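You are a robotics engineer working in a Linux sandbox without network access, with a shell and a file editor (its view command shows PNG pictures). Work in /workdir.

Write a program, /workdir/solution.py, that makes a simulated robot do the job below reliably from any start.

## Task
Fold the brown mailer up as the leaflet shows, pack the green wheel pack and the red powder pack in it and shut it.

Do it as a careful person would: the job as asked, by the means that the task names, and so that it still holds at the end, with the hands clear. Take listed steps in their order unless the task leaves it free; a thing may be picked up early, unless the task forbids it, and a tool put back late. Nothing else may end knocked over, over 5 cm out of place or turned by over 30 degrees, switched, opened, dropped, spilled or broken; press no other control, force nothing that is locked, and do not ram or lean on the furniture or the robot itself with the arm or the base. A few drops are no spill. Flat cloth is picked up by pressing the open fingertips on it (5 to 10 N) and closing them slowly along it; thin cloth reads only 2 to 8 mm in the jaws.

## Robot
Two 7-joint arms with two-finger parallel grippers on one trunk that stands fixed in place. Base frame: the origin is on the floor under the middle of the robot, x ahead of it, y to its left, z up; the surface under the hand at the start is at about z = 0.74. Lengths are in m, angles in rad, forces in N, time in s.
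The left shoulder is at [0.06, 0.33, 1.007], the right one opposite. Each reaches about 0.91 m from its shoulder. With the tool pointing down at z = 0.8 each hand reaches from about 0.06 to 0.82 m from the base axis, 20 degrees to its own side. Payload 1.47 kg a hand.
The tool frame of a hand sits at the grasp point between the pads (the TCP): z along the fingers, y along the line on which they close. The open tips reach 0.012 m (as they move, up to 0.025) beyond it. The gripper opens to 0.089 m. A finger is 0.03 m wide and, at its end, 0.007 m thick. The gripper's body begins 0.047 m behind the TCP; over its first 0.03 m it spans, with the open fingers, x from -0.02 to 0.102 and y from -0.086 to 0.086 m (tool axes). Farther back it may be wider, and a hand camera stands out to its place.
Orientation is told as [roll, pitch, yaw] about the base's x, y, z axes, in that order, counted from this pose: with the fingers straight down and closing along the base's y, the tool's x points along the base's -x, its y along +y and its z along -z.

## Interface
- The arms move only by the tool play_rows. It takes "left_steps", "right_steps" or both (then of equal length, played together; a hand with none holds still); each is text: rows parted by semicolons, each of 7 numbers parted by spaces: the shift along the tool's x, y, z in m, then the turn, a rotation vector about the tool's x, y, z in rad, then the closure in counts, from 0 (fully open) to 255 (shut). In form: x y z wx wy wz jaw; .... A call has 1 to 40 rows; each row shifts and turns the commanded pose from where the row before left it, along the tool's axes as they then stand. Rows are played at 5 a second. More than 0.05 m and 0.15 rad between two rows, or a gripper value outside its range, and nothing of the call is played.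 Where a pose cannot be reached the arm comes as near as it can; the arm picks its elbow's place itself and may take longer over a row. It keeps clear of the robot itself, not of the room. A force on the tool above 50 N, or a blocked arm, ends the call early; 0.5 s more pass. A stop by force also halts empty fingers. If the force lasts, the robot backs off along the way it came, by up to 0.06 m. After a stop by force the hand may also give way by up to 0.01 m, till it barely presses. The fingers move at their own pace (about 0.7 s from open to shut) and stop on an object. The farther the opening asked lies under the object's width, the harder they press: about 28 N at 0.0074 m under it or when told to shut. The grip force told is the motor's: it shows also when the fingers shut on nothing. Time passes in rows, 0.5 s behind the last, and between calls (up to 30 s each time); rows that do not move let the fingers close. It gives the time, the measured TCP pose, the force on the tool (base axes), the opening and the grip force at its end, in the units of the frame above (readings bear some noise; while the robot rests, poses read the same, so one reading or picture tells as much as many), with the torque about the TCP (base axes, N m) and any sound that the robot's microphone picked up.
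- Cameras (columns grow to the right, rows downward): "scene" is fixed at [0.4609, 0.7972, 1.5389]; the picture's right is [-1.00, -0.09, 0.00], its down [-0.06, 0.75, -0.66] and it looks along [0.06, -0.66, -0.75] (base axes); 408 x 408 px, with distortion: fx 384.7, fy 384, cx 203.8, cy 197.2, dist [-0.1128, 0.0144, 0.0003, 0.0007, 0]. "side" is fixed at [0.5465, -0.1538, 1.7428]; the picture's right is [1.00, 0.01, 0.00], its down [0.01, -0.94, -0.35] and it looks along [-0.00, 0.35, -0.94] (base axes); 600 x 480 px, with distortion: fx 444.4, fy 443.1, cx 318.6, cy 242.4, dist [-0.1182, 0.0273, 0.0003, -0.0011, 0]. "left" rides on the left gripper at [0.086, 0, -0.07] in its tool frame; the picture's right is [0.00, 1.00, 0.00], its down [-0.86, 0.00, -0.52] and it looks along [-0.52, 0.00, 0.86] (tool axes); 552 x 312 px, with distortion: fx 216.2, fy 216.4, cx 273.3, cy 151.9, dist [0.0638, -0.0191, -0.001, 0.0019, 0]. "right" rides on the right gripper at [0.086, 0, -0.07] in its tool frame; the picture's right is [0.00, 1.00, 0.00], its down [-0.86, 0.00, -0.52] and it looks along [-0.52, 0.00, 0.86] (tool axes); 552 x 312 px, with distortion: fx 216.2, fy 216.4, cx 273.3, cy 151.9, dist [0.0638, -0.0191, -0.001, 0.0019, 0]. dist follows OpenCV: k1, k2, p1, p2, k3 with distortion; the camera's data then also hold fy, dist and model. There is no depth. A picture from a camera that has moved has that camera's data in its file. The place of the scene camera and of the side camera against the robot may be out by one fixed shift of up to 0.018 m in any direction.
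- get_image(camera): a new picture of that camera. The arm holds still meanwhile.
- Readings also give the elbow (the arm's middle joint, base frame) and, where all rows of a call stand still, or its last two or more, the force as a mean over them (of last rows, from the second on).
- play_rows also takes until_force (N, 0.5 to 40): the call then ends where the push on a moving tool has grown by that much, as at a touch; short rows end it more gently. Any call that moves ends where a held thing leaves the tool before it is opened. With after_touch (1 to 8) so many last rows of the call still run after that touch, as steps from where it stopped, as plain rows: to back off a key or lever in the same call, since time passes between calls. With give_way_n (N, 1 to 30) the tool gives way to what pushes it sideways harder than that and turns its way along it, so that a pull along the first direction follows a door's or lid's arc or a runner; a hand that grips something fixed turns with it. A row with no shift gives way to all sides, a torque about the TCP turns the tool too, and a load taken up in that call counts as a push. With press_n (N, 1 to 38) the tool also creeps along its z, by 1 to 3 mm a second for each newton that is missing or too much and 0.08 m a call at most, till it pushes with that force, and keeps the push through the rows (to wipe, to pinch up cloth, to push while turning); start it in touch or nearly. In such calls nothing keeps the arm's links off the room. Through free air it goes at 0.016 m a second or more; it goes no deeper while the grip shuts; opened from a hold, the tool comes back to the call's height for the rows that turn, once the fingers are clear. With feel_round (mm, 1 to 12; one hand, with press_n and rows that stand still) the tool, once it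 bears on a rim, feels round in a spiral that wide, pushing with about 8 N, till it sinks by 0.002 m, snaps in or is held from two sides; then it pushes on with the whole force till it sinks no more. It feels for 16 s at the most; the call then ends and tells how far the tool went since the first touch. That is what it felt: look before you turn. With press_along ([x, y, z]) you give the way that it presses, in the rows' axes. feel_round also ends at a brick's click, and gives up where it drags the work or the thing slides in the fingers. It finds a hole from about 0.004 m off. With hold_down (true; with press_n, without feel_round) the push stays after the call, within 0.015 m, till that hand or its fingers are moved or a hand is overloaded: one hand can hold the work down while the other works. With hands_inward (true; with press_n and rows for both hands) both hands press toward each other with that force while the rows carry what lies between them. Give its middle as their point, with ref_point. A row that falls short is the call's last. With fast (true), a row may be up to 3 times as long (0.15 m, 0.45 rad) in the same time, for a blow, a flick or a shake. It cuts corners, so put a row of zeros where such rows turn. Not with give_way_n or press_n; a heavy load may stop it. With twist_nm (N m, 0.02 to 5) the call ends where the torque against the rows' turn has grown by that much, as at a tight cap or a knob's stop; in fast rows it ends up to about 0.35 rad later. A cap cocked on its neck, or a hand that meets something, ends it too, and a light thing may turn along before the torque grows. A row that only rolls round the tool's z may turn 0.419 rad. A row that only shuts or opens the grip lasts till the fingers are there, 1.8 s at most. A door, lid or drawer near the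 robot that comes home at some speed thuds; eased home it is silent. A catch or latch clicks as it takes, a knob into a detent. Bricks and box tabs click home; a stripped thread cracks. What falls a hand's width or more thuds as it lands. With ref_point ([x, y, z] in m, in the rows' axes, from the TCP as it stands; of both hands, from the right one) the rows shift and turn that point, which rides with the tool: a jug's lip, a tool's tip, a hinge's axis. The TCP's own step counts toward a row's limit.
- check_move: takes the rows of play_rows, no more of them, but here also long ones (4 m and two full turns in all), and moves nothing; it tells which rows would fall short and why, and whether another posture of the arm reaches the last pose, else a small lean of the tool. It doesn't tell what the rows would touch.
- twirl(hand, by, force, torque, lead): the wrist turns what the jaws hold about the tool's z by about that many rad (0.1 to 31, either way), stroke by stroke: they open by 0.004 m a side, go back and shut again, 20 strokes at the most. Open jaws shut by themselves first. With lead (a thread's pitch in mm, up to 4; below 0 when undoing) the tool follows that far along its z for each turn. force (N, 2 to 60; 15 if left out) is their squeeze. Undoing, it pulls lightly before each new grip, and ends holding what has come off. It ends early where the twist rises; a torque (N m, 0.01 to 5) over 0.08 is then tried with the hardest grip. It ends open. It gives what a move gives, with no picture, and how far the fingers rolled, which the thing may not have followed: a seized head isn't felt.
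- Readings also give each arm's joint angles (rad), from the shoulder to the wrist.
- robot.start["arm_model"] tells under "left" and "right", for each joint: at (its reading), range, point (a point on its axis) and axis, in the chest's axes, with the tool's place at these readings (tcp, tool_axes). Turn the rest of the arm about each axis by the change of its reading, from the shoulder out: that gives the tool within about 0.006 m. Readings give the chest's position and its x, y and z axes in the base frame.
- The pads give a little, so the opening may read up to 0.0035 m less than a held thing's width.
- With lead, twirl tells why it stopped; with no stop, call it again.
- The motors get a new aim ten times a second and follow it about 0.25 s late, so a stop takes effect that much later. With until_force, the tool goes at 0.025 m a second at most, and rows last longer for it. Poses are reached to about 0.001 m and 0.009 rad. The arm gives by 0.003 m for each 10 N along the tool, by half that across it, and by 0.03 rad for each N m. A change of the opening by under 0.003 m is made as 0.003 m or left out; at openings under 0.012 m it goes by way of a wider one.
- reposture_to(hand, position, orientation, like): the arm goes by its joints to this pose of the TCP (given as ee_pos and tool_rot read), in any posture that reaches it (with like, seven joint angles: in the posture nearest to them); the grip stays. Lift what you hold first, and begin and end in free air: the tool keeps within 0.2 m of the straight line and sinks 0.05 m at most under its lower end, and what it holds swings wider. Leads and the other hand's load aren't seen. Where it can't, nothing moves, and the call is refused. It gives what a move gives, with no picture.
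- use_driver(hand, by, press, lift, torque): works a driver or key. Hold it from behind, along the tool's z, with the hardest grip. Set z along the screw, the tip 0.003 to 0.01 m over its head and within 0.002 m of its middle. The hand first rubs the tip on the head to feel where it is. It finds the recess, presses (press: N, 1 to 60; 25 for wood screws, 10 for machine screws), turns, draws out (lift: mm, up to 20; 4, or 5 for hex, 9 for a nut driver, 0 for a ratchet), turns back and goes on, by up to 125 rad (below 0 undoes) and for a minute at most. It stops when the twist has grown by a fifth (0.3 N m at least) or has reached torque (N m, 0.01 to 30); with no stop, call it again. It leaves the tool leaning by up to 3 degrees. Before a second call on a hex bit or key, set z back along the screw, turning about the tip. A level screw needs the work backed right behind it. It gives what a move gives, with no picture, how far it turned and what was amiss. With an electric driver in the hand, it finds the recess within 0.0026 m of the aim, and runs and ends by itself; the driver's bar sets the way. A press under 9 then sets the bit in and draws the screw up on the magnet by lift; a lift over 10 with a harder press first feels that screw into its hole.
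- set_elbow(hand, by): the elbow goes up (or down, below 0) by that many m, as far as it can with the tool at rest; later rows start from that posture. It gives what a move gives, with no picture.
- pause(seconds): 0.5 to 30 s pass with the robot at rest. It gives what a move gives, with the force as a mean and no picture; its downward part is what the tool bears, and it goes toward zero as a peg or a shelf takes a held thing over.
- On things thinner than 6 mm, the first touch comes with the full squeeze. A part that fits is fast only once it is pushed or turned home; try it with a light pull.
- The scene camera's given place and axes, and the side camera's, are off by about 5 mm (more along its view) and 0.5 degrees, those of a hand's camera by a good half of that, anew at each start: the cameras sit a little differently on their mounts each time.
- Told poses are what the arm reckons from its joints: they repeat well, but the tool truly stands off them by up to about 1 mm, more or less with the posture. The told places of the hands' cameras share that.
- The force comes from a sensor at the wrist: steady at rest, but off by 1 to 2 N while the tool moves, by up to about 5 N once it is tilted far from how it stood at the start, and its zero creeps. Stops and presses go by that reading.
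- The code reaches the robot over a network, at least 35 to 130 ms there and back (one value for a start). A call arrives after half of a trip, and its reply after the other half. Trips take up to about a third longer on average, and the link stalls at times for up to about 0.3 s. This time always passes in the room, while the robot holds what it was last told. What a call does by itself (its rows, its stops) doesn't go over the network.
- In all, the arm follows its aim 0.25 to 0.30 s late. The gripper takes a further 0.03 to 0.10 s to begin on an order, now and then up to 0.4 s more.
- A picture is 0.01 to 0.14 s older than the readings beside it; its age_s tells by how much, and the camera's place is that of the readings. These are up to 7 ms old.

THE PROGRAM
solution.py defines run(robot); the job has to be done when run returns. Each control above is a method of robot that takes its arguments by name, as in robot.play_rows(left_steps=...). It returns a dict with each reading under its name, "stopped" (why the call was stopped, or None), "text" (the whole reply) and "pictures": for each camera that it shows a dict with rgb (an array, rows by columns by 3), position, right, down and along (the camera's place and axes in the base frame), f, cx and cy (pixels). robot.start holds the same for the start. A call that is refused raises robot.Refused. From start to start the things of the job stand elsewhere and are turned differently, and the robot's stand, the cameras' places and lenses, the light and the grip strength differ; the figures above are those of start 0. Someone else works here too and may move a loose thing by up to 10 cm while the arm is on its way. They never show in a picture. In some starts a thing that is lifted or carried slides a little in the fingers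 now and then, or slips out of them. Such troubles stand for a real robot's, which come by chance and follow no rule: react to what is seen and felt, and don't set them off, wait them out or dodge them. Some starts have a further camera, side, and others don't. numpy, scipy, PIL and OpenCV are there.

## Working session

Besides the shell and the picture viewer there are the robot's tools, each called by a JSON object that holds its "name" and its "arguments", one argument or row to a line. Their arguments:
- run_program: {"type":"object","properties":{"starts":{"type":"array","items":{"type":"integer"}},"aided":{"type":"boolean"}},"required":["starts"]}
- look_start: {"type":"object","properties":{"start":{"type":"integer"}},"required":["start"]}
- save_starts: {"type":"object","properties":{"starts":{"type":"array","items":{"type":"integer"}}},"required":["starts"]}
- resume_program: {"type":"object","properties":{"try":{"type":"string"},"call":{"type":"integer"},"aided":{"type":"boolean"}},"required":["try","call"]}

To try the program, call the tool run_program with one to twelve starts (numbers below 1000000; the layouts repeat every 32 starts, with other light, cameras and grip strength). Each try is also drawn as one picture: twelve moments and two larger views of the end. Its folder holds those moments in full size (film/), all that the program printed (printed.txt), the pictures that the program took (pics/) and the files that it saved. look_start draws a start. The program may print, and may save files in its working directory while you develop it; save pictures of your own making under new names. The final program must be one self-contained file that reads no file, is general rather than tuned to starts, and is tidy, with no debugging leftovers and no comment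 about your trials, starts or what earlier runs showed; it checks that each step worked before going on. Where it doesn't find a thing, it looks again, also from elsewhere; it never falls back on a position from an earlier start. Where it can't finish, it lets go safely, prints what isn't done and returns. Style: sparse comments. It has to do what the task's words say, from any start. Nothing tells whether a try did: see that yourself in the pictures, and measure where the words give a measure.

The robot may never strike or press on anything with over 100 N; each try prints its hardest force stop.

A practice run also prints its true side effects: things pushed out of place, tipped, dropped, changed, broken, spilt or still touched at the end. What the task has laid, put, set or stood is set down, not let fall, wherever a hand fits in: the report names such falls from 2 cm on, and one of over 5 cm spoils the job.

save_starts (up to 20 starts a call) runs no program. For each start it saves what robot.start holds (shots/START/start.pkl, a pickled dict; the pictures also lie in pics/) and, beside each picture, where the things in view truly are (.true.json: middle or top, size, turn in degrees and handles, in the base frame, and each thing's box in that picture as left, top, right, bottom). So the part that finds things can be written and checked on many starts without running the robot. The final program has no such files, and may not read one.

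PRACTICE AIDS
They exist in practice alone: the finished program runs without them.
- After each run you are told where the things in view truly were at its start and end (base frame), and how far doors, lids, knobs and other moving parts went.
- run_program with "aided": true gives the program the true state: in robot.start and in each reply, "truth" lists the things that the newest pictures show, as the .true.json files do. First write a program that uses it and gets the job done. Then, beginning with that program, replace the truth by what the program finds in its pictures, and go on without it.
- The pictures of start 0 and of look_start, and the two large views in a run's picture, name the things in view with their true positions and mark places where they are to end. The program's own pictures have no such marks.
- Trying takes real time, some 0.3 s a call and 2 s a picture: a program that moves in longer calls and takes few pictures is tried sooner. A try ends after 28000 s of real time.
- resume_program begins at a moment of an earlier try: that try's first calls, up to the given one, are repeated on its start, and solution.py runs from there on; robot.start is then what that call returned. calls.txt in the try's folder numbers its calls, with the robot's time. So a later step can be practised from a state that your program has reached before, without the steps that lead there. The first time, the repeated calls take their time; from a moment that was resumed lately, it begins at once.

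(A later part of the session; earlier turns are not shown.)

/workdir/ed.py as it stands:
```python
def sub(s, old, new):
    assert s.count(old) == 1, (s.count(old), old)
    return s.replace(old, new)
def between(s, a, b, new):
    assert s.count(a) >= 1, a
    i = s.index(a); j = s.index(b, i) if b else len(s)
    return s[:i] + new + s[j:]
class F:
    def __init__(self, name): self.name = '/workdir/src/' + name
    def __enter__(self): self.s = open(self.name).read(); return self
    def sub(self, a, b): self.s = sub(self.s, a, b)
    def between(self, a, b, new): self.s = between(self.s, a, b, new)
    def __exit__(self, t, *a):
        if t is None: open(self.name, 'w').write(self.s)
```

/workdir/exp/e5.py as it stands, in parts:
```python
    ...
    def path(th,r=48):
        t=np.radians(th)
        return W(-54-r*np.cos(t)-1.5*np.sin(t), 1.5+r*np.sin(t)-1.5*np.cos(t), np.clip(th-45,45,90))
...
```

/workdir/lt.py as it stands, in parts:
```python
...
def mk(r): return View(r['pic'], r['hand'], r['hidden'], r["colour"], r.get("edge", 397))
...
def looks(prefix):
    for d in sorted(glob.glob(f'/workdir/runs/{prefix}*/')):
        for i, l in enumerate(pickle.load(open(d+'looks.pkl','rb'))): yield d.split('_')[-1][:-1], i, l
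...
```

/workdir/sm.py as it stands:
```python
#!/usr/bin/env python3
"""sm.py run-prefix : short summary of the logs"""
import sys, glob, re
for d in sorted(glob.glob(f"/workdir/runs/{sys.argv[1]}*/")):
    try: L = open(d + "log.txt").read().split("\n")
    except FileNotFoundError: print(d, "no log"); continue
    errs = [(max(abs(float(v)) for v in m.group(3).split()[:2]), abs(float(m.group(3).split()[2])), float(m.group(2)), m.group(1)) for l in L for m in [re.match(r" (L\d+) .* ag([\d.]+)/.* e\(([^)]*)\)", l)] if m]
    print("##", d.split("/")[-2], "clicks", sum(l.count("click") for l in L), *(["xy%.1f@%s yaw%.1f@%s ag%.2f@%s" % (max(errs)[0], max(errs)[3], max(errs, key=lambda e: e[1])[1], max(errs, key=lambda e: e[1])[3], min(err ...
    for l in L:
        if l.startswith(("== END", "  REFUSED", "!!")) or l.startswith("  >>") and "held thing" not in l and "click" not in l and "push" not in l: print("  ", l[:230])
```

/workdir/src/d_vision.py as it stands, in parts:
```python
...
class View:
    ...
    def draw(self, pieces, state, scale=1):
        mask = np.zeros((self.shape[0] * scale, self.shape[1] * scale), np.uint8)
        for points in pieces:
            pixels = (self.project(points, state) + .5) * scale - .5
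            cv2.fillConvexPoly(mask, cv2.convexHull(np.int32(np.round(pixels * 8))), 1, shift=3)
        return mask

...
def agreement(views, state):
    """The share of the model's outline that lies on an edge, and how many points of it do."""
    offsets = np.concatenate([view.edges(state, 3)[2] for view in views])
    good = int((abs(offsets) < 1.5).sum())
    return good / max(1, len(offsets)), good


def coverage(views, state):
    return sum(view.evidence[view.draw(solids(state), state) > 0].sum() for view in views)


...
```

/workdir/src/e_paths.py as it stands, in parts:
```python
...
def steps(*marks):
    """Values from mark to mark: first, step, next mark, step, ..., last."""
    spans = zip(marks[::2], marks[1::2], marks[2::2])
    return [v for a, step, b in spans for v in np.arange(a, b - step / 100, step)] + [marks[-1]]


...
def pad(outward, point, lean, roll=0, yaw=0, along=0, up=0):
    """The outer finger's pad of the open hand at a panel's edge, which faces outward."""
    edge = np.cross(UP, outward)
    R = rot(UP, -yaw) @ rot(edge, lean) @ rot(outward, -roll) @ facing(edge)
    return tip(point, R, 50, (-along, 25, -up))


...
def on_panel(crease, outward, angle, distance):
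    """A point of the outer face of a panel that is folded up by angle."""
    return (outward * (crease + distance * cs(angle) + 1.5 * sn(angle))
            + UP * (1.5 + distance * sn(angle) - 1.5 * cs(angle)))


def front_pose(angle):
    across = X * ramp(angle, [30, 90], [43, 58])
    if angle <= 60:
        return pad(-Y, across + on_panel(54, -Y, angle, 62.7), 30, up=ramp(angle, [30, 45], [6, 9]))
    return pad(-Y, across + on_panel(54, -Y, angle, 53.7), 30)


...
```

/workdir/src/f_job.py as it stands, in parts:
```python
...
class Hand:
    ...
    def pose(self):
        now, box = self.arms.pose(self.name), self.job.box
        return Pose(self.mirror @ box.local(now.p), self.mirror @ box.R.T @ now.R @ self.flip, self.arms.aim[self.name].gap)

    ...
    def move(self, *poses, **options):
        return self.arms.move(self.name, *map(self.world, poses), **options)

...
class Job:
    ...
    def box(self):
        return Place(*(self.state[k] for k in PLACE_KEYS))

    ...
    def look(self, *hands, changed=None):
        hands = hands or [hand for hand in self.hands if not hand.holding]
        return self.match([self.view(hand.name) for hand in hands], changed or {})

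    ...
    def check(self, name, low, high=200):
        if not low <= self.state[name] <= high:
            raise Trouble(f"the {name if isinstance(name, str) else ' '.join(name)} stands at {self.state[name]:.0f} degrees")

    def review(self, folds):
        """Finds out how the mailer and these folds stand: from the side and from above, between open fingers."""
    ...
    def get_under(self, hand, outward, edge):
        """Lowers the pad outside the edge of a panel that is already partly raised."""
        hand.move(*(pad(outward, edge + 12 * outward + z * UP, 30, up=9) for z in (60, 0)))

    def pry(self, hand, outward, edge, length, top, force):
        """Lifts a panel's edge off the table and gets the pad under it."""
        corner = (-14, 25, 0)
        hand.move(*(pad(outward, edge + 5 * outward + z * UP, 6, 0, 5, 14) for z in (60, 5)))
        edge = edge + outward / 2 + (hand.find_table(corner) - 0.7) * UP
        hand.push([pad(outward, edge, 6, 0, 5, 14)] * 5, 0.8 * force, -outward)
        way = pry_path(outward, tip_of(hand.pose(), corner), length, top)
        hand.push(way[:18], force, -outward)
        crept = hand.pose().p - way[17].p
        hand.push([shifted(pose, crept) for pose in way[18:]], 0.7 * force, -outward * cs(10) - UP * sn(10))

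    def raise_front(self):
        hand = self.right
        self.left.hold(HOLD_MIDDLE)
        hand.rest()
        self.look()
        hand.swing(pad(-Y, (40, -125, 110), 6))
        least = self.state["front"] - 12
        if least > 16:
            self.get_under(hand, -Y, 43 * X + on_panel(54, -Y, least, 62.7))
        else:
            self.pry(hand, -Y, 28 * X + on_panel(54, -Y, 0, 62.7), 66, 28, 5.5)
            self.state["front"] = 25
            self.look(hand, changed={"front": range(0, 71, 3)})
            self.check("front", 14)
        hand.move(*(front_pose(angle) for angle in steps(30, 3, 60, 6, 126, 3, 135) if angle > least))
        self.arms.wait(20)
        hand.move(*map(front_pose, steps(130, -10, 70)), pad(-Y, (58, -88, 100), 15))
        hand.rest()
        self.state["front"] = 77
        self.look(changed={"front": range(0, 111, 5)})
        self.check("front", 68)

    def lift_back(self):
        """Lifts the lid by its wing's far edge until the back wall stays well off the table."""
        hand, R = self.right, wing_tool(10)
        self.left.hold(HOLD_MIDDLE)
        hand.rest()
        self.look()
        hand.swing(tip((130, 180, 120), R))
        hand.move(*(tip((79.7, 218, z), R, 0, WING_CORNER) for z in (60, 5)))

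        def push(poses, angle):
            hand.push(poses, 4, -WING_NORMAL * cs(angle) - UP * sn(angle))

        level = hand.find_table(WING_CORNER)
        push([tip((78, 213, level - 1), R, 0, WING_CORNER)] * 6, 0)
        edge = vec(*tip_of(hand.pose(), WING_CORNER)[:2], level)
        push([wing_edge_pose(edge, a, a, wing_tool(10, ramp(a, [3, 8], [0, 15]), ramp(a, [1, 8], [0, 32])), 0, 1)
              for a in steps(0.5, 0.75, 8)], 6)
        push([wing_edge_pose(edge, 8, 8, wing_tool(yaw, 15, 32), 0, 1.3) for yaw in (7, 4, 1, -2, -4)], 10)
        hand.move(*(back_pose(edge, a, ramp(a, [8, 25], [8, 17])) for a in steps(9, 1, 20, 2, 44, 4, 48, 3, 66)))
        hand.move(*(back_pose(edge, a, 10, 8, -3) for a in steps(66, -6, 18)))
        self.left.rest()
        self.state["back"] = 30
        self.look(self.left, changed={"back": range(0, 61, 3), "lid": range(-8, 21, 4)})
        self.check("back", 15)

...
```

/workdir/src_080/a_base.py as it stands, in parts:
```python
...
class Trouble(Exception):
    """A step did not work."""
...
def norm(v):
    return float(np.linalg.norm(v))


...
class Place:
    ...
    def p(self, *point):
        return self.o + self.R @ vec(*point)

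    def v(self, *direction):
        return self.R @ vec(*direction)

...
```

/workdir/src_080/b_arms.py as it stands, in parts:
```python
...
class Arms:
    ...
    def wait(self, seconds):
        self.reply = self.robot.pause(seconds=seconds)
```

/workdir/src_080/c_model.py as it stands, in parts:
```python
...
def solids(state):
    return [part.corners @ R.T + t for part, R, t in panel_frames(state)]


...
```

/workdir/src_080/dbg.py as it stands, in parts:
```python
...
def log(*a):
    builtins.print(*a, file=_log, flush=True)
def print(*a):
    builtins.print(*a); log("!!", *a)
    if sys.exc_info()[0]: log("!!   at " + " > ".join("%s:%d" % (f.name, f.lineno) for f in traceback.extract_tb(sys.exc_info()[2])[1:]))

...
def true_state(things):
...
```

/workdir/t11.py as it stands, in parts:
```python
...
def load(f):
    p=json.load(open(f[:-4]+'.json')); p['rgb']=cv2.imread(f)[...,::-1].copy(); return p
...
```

```bash
cd /workdir && ./sm.py 083 | cut -c1-200; for s in 18 50; do sed -n '/== 1 /,/== 2 /p' runs/083_start$s/log.txt | tail -n +9| cut -c1-210; done
```

```text
## 083_start18 clicks 4 xy2.0@L10 yaw0.5@L10 ag0.81@L15
   !! Could not slide the tray back: the front wall is not gripped.
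   !!   at slide_tray:1413 > pinch:1386
   !! Could not slide the tray back: the front wall is not gripped.
   !!   at bring_back:1433 > slide_tray:1413 > pinch:1386
   !! Could not slide the tray back: the front wall is not gripped.
   !!   at bring_back:1433 > slide_tray:1413 > pinch:1386
   !! Could not slide the tray back: the front wall is not gripped.
   !!   at bring_back:1433 > slide_tray:1413 > pinch:1386
   == END c319 t670 FAIL 13 slide the tray back: given up | e(0.0 -0.9 -0.0) B90 lbe90 lo90 lt87 li92 rbe90 ro90 rt83 ri97 g[-32.    1.9  13. ] y93 r[36.   0.9 12. ] y86
## 083_start50 clicks 4 xy2.2@L10 yaw0.7@L10 ag0.81@L19
   !! Could not slide the tray back: the front wall is not gripped.
   !!   at slide_tray:1413 > pinch:1386
   !! Could not slide the tray back: the front wall is not gripped.
   !!   at bring_back:1433 > slide_tray:1413 > pinch:1386
   !! Could not slide the tray back: the front wall is not gripped.
   !!   at bring_back:1433 > slide_tray:1413 > pinch:1386
   !! Could not slide the tray back: the front wall is not gripped.
   !!   at bring_back:1433 > slide_tray:1413 > pinch:1386
   == END c319 t691 FAIL 13 slide the tray back: given up | e(-0.8 0.5 -0.2) B89 L2 lbe90 lo90 lt83 li96 rbe90 ro90 rt83 ri97 g[-31.9   0.4  13. ] y94 r[36.1  0.6 12. ] y87
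## 083_start64 clicks 4 xy3.1@L4 yaw0.7@L26 ag0.79@L8
   == END c360 t829 done | e(0.1 1.4 -0.1) lfe90 lbe90 lw94 lo90 lt85 li94 rfe90 rbe90 rw93 ro90 rt83 ri96 g[-32.5   2.1  13. ] y-86 r[36.5  2.1 12. ] y-94
## 083_start65 clicks 4 xy1.4@L9 yaw0.9@L36 ag0.83@L16
   == END c375 t859 done | e(0.2 0.7 -0.4) lfe90 lbe90 lw92 lo90 lt85 li94 rfe90 rbe90 rw92 ro90 rt82 ri97 g[-33.2  -0.9  13. ] y94 r[35.7  2.9 12. ] y88
## 083_start66 clicks 4 xy1.4@L39 yaw0.7@L42 ag0.81@L39
   == END c373 t878 done | e(-0.1 0.5 -0.1) lfe90 lbe90 lw92 lo90 lt86 li93 rfe90 rbe90 rw94 ro90 rt85 ri95 g[-31.6   0.2  13. ] y-86 r[37.4 -0.4 12. ] y86
## 083_start67 clicks 4 xy1.5@L27 yaw0.5@L29 ag0.79@L18
   == END c355 t812 done | e(0.4 -0.3 -0.1) lfe90 lbe90 lw93 lo90 lt83 li96 rfe90 rbe90 rw93 ro90 rt84 ri95 g[-32.8   2.3  13. ] y-87 r[35.2  2.4 12. ] y88
## 083_start68 clicks 4 xy2.0@L5 yaw0.8@L35 ag0.81@L18
   == END c349 t813 done | e(0.7 0.7 -0.3) lfe90 lbe90 lw93 lo90 lt84 li96 rfe90 rbe90 rw93 ro90 rt83 ri97 g[-32.4  -0.2  13. ] y95 r[36.6  2.  12. ] y-92
## 083_start69 clicks 4 xy1.4@L43 yaw0.5@L35 ag0.82@L9
   == END c363 t841 done | e(-0.1 -0.6 -0.1) lfe90 lbe90 lw92 lo90 lt87 li92 rfe90 rbe90 rw94 ro90 rt84 ri95 g[-31.9   2.5  13. ] y-87 r[37.2 -1.3 12. ] y88
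## 083_start70 clicks 4 xy2.3@L4 yaw0.4@L13 ag0.77@L7
   == END c345 t816 done | e(-0.6 -0.1 0.2) lfe90 lbe90 lw91 lo90 lt84 li96 rfe90 rbe90 rw93 ro90 rt83 ri96 g[-33.4   2.2  13. ] y94 r[36.6  1.9 12. ] y87
## 083_start71 clicks 4 xy2.3@L4 yaw0.8@L33 ag0.86@L39
   == END c336 t787 done | e(0.8 -0.1 -0.4) lfe90 lbe90 lw93 lo90 lt84 li96 rfe90 rbe90 rw92 ro90 rt83 ri96 g[-31.2   2.3  13. ] y-86 r[36.8  4.2 12. ] y88
## 083_start72 clicks 4 xy2.4@L4 yaw0.5@L29 ag0.77@L39
   == END c337 t789 done | e(-1.4 1.0 -0.4) lfe90 lbe90 lw94 lo90 lt85 li95 rfe90 rbe90 rw94 ro90 rt84 ri96 g[-32.8   4.5  13. ] y93 r[36.3  1.2 12. ] y86
## 083_start73 clicks 4 xy2.4@L16 yaw0.5@L43 ag0.83@L44
   !! Could not pack the green wheel pack: the green wheel pack slipped.
   !!   at pack:1374 > put_pack:1362 > check_held:1327
   == END c395 t875 done | e(-1.8 0.4 0.2) lfe90 lbe90 lw93 lo90 lt86 li93 rfe90 rbe90 rw94 ro90 rt86 ri94 g[-32.5   0.4  13. ] y95 r[37.5 -1.6 12. ] y88
   . c56 t93 n2 l[ 3.7 17.5  7.3] F[ 0.8 -1.7 21.4] r[130.1 -21.2 189.9] F[0.4 0.1 0. ] E-317 J58/111 | e(-0.8 -2.5 0.2) 
 L5 c57 t93 r ag0.98/108 at(483 1 -90) e(-0.5 -0.5 0.1) | 
   . c58 t95 swing r[  39.5 -100.1  111.3] F[ 0.2  0.2 -0.6] E-299 J41/137
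   . c59 t96 n2 l[ 3.9 15.6  7.4] F[ 0.2 -1.8 21.8] r[ 44.4 -98.5   7.4] F[ 0.5  0.5 -0.4] w50.4 E-262 J23/151 | e(-0.5 -0.5 0.1) 
   . c60 t98 n1 l[ 3.9 15.6  7.4] F[ 0.5 -2.1 21.7] r[ 44.4 -98.4  -0.2] F[ 0.7  0.5 -0.4] w50.4 E-259 J22/152 | e(-0.5 -0.5 0.1) 
   . c61 t99 n5 l[ 3.9 15.6  7.4] F[ 0.6 -1.7 21.8] r[ 43.7 -83.4   2.7] F[0.4 0.1 0. ] w50.4 E-258 J23/150 | e(-0.5 -0.5 0.1) F-3
   . c62 t104 n18 l[ 3.9 15.6  7.4] F[ 1.1 -2.  22.2] r[ 36.7 -37.8  30.8] F[ 1.2  0.8 -1.5] w50.4 E-262 J-11/131 | e(-0.5 -0.5 0.1) F-2
   . c63 t106 n9 l[ 3.9 15.6  7.3] F[ 0.2 -1.8 21. ] r[ 38.6 -13.9  44.2] F[ 1.9  1.5 -1.6] w50.4 E-191 J-7/117 | e(-0.5 -0.5 0.1) F-2
 L6 c64 t106 r ag0.94/78 at(484 0 -90) e(-0.2 0.7 0.2) | F24/-2
   . c65 t112 n25 l[ 4.1 14.5  7.4] F[ 0.9 -1.9 21.3] r[58.8  4.3 51.8] F[ 1.7  1.4 -1.7] w50.4 E-162 J3/115 | e(-0.2 0.7 0.2) F-2
   . c67 t135 n8 l[ 4.1 14.6  7.4] F[ 0.8 -2.1 21.8] r[ 58.5 -64.5 105.6] F[ 1.1  0.9 -1.1] w50.4 E-228 J30/116 | e(-0.2 0.7 0.2) F-2
   . c68 t136 n2 l[ 4.1 14.6  7.4] F[ 1.6 -2.3 22.3] r[130.1 -20.5 189.3] F[-0.2  0.1 -0.1] E-282 J59/105 | e(-0.2 0.7 0.2) F-2
 L7 c69 t136 r ag0.97/114 at(483 0 -90) e(-0.1 0.1 0.1) | F75/-2
== 2 raise the back wall c69 t136 g[-289.3  209.3   10. ] y127 r[276.6 146.5   9. ] y70
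   . c56 t97 n2 l[ 4.3 16.5  7. ] F[ 1.4 -1.7 23. ] r[130.6 -20.2 190.4] F[-0.1  0.5 -0.2] E-317 J58/112 | e(-1.2 -0.3 -0.1) 
 L5 c57 t97 r ag0.98/110 at(482 -0 -90) e(-0.8 0.4 -0.0) | 
   . c58 t99 swing r[  40.1 -100.8  110.9] F[-0.2 -0.   0.1] E-299 J40/137
   . c59 t100 n2 l[ 4.7 15.9  7. ] F[ 1.5 -1.6 22.7] r[ 43.9 -98.8   7.5] F[-0.1  0.3 -0.2] w50.4 E-262 J24/151 | e(-0.8 0.4 -0.0) 
   . c60 t102 n1 l[ 4.7 15.9  7. ] F[ 1.5 -1.7 22.7] r[ 44.6 -98.3   0.1] F[0.1 0.3 0.5] w50.4 E-259 J22/152 | e(-0.8 0.4 -0.0) 
   . c61 t104 n5 l[ 4.7 15.9  7. ] F[ 1.3 -1.3 22.5] r[ 44.1 -92.2   1.8] F[-0.1 -4.4  0.3] w51.1 E-259 J23/150 | e(-0.8 0.4 -0.0) F-2
   . c62 t108 n18 l[ 4.7 15.9  7. ] F[ 1.6 -1.6 22.7] r[ 37.6 -50.   32.1] F[-0.7 -0.5  0. ] w50.4 E-259 J-13/134 | e(-0.8 0.2 0.1) F-2
   . c63 t110 n9 l[ 4.7 15.9  7. ] F[ 1.9 -1.6 23.1] r[ 39.7 -30.   44.2] F[ 0.1 -0.1  0.3] w50.4 E-192 J-7/117 | e(-0.8 0.2 0.1) F-2
 L6 c64 t110 r ag0.91/84 at(482 0 -90) e(-1.2 0.3 -0.1) | F45/-2
   . c65 t116 n25 l[ 4.3 15.8  7. ] F[ 1.2 -1.1 22.3] r[57.9  4.1 52.5] F[-0.   0.2  0.2] w50.4 E-160 J3/115 | e(-1.2 0.3 -0.1) F-2
   . c67 t140 n8 l[ 4.2 15.9  7. ] F[ 1.5 -1.5 23. ] r[ 58.1 -64.2 106.5] F[-0.2  0.4 -0.1] w50.4 E-223 J31/116 | e(-1.2 0.2 -0.0) F-2
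   . c68 t141 n2 l[ 4.2 15.9  7. ] F[ 1.3 -1.4 22.2] r[130.2 -20.6 190.2] F[0.2 0.4 0. ] E-274 J59/104 | e(-1.2 -0.2 -0.1) F-2
 L7 c69 t141 r ag0.99/113 at(483 -1 -90) e(-0.2 0.1 0.1) | F75/-2
== 2 raise the back wall c69 t141 g[-291.1  208.8   10. ] y127 r[275.  147.6   9. ] y70
```

```bash
cd /workdir && cat > /tmp/v4.py <<'E'
import sys; sys.path.insert(0,'/workdir')
from lt import *
ims=[]
for run,i in (('080_start18',15),('083_start18',7),('080_start50',15),('083_start50',7),('080_start18',6),('083_start18',6)):
    l=pickle.load(open(f'/workdir/runs/{run}/looks.pkl','rb'))[i]; r=l['views'][0]; v=mk(r); s=defaultdict(float,l['after']); T=true_state(r['truth'])
    K=np.array([[v.f[0],0,v.c[0]],[0,v.f[1],v.c[1]],[0,0,1]]); rgb0=cv2.undistort(np.float32(r['pic']['rgb']),K,np.array(r['pic']['dist'])); rgb=cv2.GaussianBlur(rgb0,(0,0),1.2)+1
    col=np.log(rgb[...,:2]/rgb[...,1:])-v.table_colour; tint=col.sum(2)
    ev=np.where(abs(tint-.39)<.05,1,-1)*v.known*v.over_floor
    print(run,i,'%.0f'%T['front'],[int((ev+v.evidence*~v.over_floor)[v.draw(solids(defaultdict(float,{**s,'front':a})),s)>0].sum()-(ev+v.evidence*~v.over_floor)[v.draw(solids(s),s)>0].sum()) for a in range(0,111,10)])
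    ims.append(np.hstack([np.uint8(rgb0), cv2.applyColorMap(np.uint8(np.clip((tint-.25)/.4,0,1)*255),cv2.COLORMAP_JET)[...,::-1]]))
cv2.imwrite('/tmp/o.png',np.vstack([np.hstack(ims[i:i+2]) for i in (0,2,4)])[...,::-1])
E
python3 /tmp/v4.py
```

```text
080_start18 15 80 [-1867, -2008, -2008, -1890, -1620, -1216, -778, -285, 478, 1423, 1897, 1897]
083_start18 7 -2 [1898, 1743, 1713, 1735, 1753, 1470, 894, 232, -232, -723, -1187, -1192]
080_start50 15 79 [-120, -222, -218, -147, 16, 109, 37, -22, 130, 980, 1469, 1475]
083_start50 7 -2 [2426, 2335, 2303, 2302, 2238, 1849, 1238, 444, -439, -1307, -1792, -1795]
080_start18 6 25 [0, 291, 1571, 1180, -1824, -4575, -5913, -6164, -6195, -6062, -5982, -5924]
083_start18 6 -2 [2743, 1223, 248, -114, 440, 2146, 3929, 8063, 17424, 16659, 16528, 16381]
```

View /tmp/o.png

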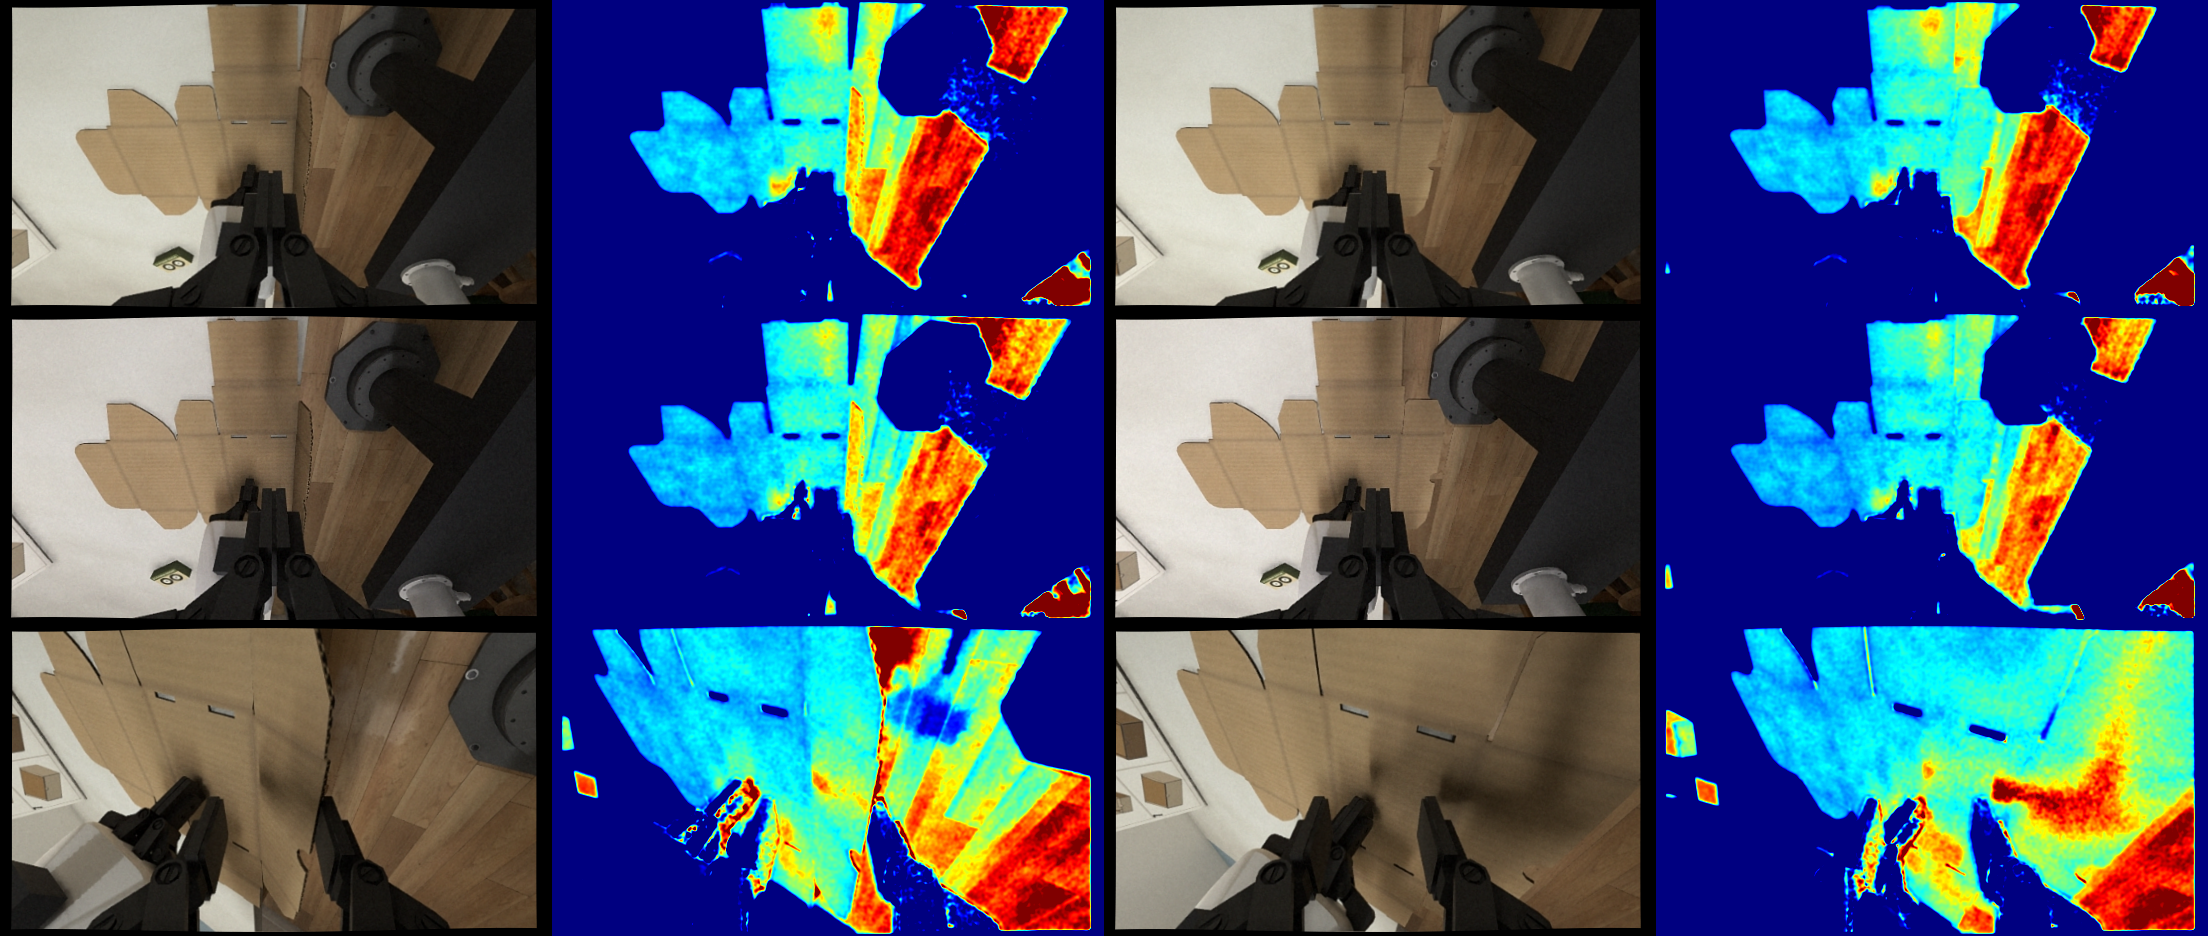

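```bash
cd /workdir && cat > /tmp/v5.py <<'E'
import sys; sys.path.insert(0,'/workdir')
from lt import *
for run,ii in (('080_start18',(7,11,32,15)),('080_start50',(7,11,33,15)),('083_start18',(7,)),('083_start50',(7,))):
  L=pickle.load(open(f'/workdir/runs/{run}/looks.pkl','rb'))
  for i in ii:
    l=L[i]; vs=[mk(r) for r in l['views']]; s=defaultdict(float,l['after']); T=true_state(l['views'][0]['truth'])
    print(run,i,len(vs),'%.0f'%T.get('front',999),[int(coverage(vs,defaultdict(float,{**s,'front':a}))-coverage(vs,s)) for a in range(0,111,10)], [agreement(vs,defaultdict(float,{**s,'front':a}))[1] for a in (0,11,22,77,80)])
E
python3 /tmp/v5.py; grep -h -A1 " n18 " runs/08[03]*/log.txt | grep -E "n18" | sed -E 's/.* l\[([^]]*)\].* r\[([^]]*)\].*\| e\([^)]*\)(.*)/\1 | \2 | \3/' | awk -F'|' '{print $1,"|",$2,"|",substr($3,1,40)}' | sort | awk 'NR%2==0' | cut -c1-100
```

```text
080_start18 7 4 11 [-23, -5, -96, -316, -477, -577, -593, -557, -483, -342, -146, -17] [608, 608, 608, 608, 608]
080_start18 11 4 22 [-59, -50, -7, -74, -225, -343, -406, -438, -405, -288, -121, -7] [614, 614, 614, 614, 614]
080_start18 32 4 999 [-2418, -2629, -2712, -2664, -2557, -2257, -1743, -922, -33, 28, 29, 27] [423, 423, 423, 423, 426]
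080_start18 15 1 80 [-118, -110, -74, -28, -1, 0, 0, 0, 0, 0, 0, 0] [124, 124, 124, 124, 124]
080_start50 7 4 8 [4, -5, -267, -500, -640, -720, -662, -583, -479, -336, -134, -8] [617, 617, 617, 617, 617]
080_start50 11 4 18 [-6, -11, -4, -202, -349, -424, -454, -451, -395, -279, -109, 1] [613, 613, 613, 613, 613]
080_start50 33 4 999 [-3643, -3885, -3946, -3905, -3761, -3396, -2747, -1903, -926, 12, -17, -163] [428, 428, 428, 431, 428]
080_start50 15 1 79 [-170, -159, -128, -64, -11, 0, 0, 0, 0, 0, 0, 0] [119, 119, 119, 119, 119]
083_start18 7 1 -2 [0, 0, 0, 0, 0, 0, 0, 0, 0, 0, 0, 0] [114, 114, 114, 114, 114]
083_start50 7 1 -2 [-5, -4, 0, 0, 0, 0, 0, 0, 0, 0, 0, 0] [113, 113, 113, 113, 113]
 3.7 18.   7.5  |   41.5 -87.3  22.5  |   F13
 3.9 17.5  7.6  |   42.2 -88.9  22.3  |   F10
 4.  17.6  7.2  |   41.2 -85.7  20.3  |   F15
 4.2 16.8  6.7  |   41.5 -87.6  22.5  |   F13
 4.3 17.2  6.6  |   41.9 -86.9  22.   |   F11
 4.3 18.5  6.9  |   41.2 -87.6  22.7  |   F12
 4.4 17.4  7.1  |   41.8 -88.8  22.7  |   F12
 4.5 17.3  6.7  |   41.  -90.2  22.   |   F11
 4.6 16.5  6.9  |   39.6 -81.1  24.1  |   F25
 4.6 17.3  7.4  |   41.7 -88.9  22.   |   F11
 4.7 16.2  7.3  |   39.8 -78.9  24.9  |   F28
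 5.  15.3  7.3  |   39.1 -70.2  28.3  |   F40
 5.  17.1  7.6  |   41.5 -88.3  21.6  |   F12
 5.1 18.2  6.8  |   41.5 -88.3  21.9  |   F10
186.8  -1.1  24.1  |  85.9 -8.2 65.   |   F88 B88 lbe85 lo4 lt4 li4 rfe90 rbe90 
186.8  -1.4  23.7  |  85.3 -6.7 65.   |   F89 B87 lbe82 lo4 lt4 li4 rfe90 rbe90 
187.2  -0.6  24.4  |  85.8 -8.3 65.4  |   F89 B88 lbe84 lo4 lt4 li4 rfe90 rbe90 
187.4  -0.7  24.7  |  86.1 -7.3 65.7  |   F88 B88 lbe85 lo4 lt4 li4 rfe90 rbe90 
187.4  -1.1  24.9  |  86.3 -8.2 65.4  |   F90 B87 lbe85 lo4 lt4 li4 rfe90 rbe90 
187.9  -0.9  24.6  |  85.8 -7.6 65.7  |   F90 B89 lbe84 lo4 lt4 li4 rfe90 rbe90 
188.3  -0.7  24.   |  86.6 -7.4 64.8  |   F88 B88 lbe84 lo4 lt4 li4 rfe90 rbe90 
188.3  -1.6  24.1  |  85.6 -6.5 65.4  |   B89 lbe84 lo4 lt4 li4 rbe90 ro90 rt82 
188.5  -0.9  23.7  |  85.  -7.5 65.1  |   F88 B87 lbe84 lo4 lt4 li3 rfe90 rbe90 
188.6  -1.2  25.1  |  85.9 -6.4 64.6  |   F88 B88 lbe85 lo4 lt4 li4 rfe90 rbe90 
189.   -0.9  24.8  |   85.4 -11.9  65.1  |   F89 B88 lbe84 lo4 lt4 li4 rfe90 rbe90 
189.4  -1.   24.4  |  84.9 -8.1 65.4  |   F88 B88 lbe84 lo4 lt4 li4 rfe90 rbe90 
33.1 -0.6  3.5  |  189.4  -1.4  24.4  |   F77 B74 lfe84 lbe83 rfe84 rbe85 ro4 rt
33.3 -1.2  3.5  |  188.4  -1.3  25.   |   F76 B75 lfe86 lbe83 rfe86 rbe84 ro4 rt
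33.7  0.   3.7  |  188.4  -1.   23.9  |   F76 B74 lfe83 lbe84 rfe84 rbe85 ro4 rt
34.1  0.4  3.8  |  189.1  -2.   24.   |   F76 B74 lfe85 lbe84 rfe86 rbe84 ro4 rt
34.1 -0.7  4.3  |  188.9  -1.1  24.8  |   F78 B74 lfe85 lbe84 rfe85 rbe87 ro3 rt
34.3  0.6  4.4  |  188.   -1.2  24.1  |   F76 B74 lfe85 lbe85 rfe84 rbe84 ro4 rt
34.3 -0.4  4.   |  188.9  -1.2  24.7  |   F77 B74 lfe84 lbe85 rfe85 rbe87 ro4 rt
34.4  0.9  4.3  |  187.7  -0.8  23.4  |   F77 B74 lfe84 lbe85 rfe85 rbe85 ro4 rt
34.6  0.5  3.6  |  188.5  -0.9  25.   |   F75 B74 lfe84 lbe84 rfe84 rbe85 ro4 rt
34.7 -0.7  3.1  |  190.   -1.3  24.4  |   F75 B72 lfe84 lbe82 rfe86 rbe85 ro4 rt
35.1 -1.4  3.7  |  188.9  -2.3  24.2  |   F76 B72 lfe83 lbe84 rfe84 rbe86 ro4 rt
35.5 -1.5  3.5  |  188.4  -1.2  23.9  |   B74 L2 lbe84 rbe86 ro4 rt4 ri4
```

```bash
cd /workdir && python3 - <<'E'
from ed import F
with F('f_job.py') as f:
    f.sub("""        crept = hand.pose().p - way[17].p
""", """        crept = hand.pose().p - way[17].p
        if norm(crept) > 20:
            raise Trouble("the pad slid over the edge")
""")
    f.sub('''        """Lowers the pad outside the edge of a panel that is already partly raised."""''',
          '''        """Lowers the pad outside the edge of a panel that has room under it."""''')
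    f.between("""        least = self.state["front"] - 12
""", """    def lift_back(self):""", """        overhangs = self.box.p(0, -70, 0)[0] < self.edge
        least = -7 if overhangs else self.state["front"] - 12
        if overhangs or least > 16:
            self.get_under(hand, -Y, 43 * X + on_panel(54, -Y, least, 62.7))
        else:
            self.pry(hand, -Y, 28 * X + on_panel(54, -Y, 0, 62.7), 66, 28, 5.5)
            self.state["front"], least = 25, 28
            self.look(hand, changed={"front": range(0, 71, 3)})
            self.check("front", 14)
        hand.move(*(front_pose(angle) for angle in steps(-6, 3, 60, 6, 126, 3, 135) if angle > least))
        self.arms.wait(20)
        hand.move(*map(front_pose, steps(130, -10, 70)), pad(-Y, (58, -88, 100), 15))
        self.state["front"] = 77
        self.review(["front"])
        self.check("front", 68, 95)

""")
E
grep -n "def between" -A8 ed.py; sed -n '/def raise_front/,/def lift_back/p' src/f_job.py; ./b.sh 'retry=True'
```

```text
4:def between(s, a, b, new):
5-    assert s.count(a) >= 1, a
6-    i = s.index(a); j = s.index(b, i) if b else len(s)
7-    return s[:i] + new + s[j:]
8-class F:
9-    def __init__(self, name): self.name = '/workdir/src/' + name
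10-    def __enter__(self): self.s = open(self.name).read(); return self
11-    def sub(self, a, b): self.s = sub(self.s, a, b)
12:    def between(self, a, b, new): self.s = between(self.s, a, b, new)
13-    def __exit__(self, t, *a):
14-        if t is None: open(self.name, 'w').write(self.s)
    def raise_front(self):
        hand = self.right
        self.left.hold(HOLD_MIDDLE)
        hand.rest()
        self.look()
        hand.swing(pad(-Y, (40, -125, 110), 6))
        overhangs = self.box.p(0, -70, 0)[0] < self.edge
        least = -7 if overhangs else self.state["front"] - 12
        if overhangs or least > 16:
            self.get_under(hand, -Y, 43 * X + on_panel(54, -Y, least, 62.7))
        else:
            self.pry(hand, -Y, 28 * X + on_panel(54, -Y, 0, 62.7), 66, 28, 5.5)
            self.state["front"], least = 25, 28
            self.look(hand, changed={"front": range(0, 71, 3)})
            self.check("front", 14)
        hand.move(*(front_pose(angle) for angle in steps(-6, 3, 60, 6, 126, 3, 135) if angle > least))
        self.arms.wait(20)
        hand.move(*map(front_pose, steps(130, -10, 70)), pad(-Y, (58, -88, 100), 15))
        self.state["front"] = 77
        self.review(["front"])
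        self.check("front", 68, 95)

    def lift_back(self):
```

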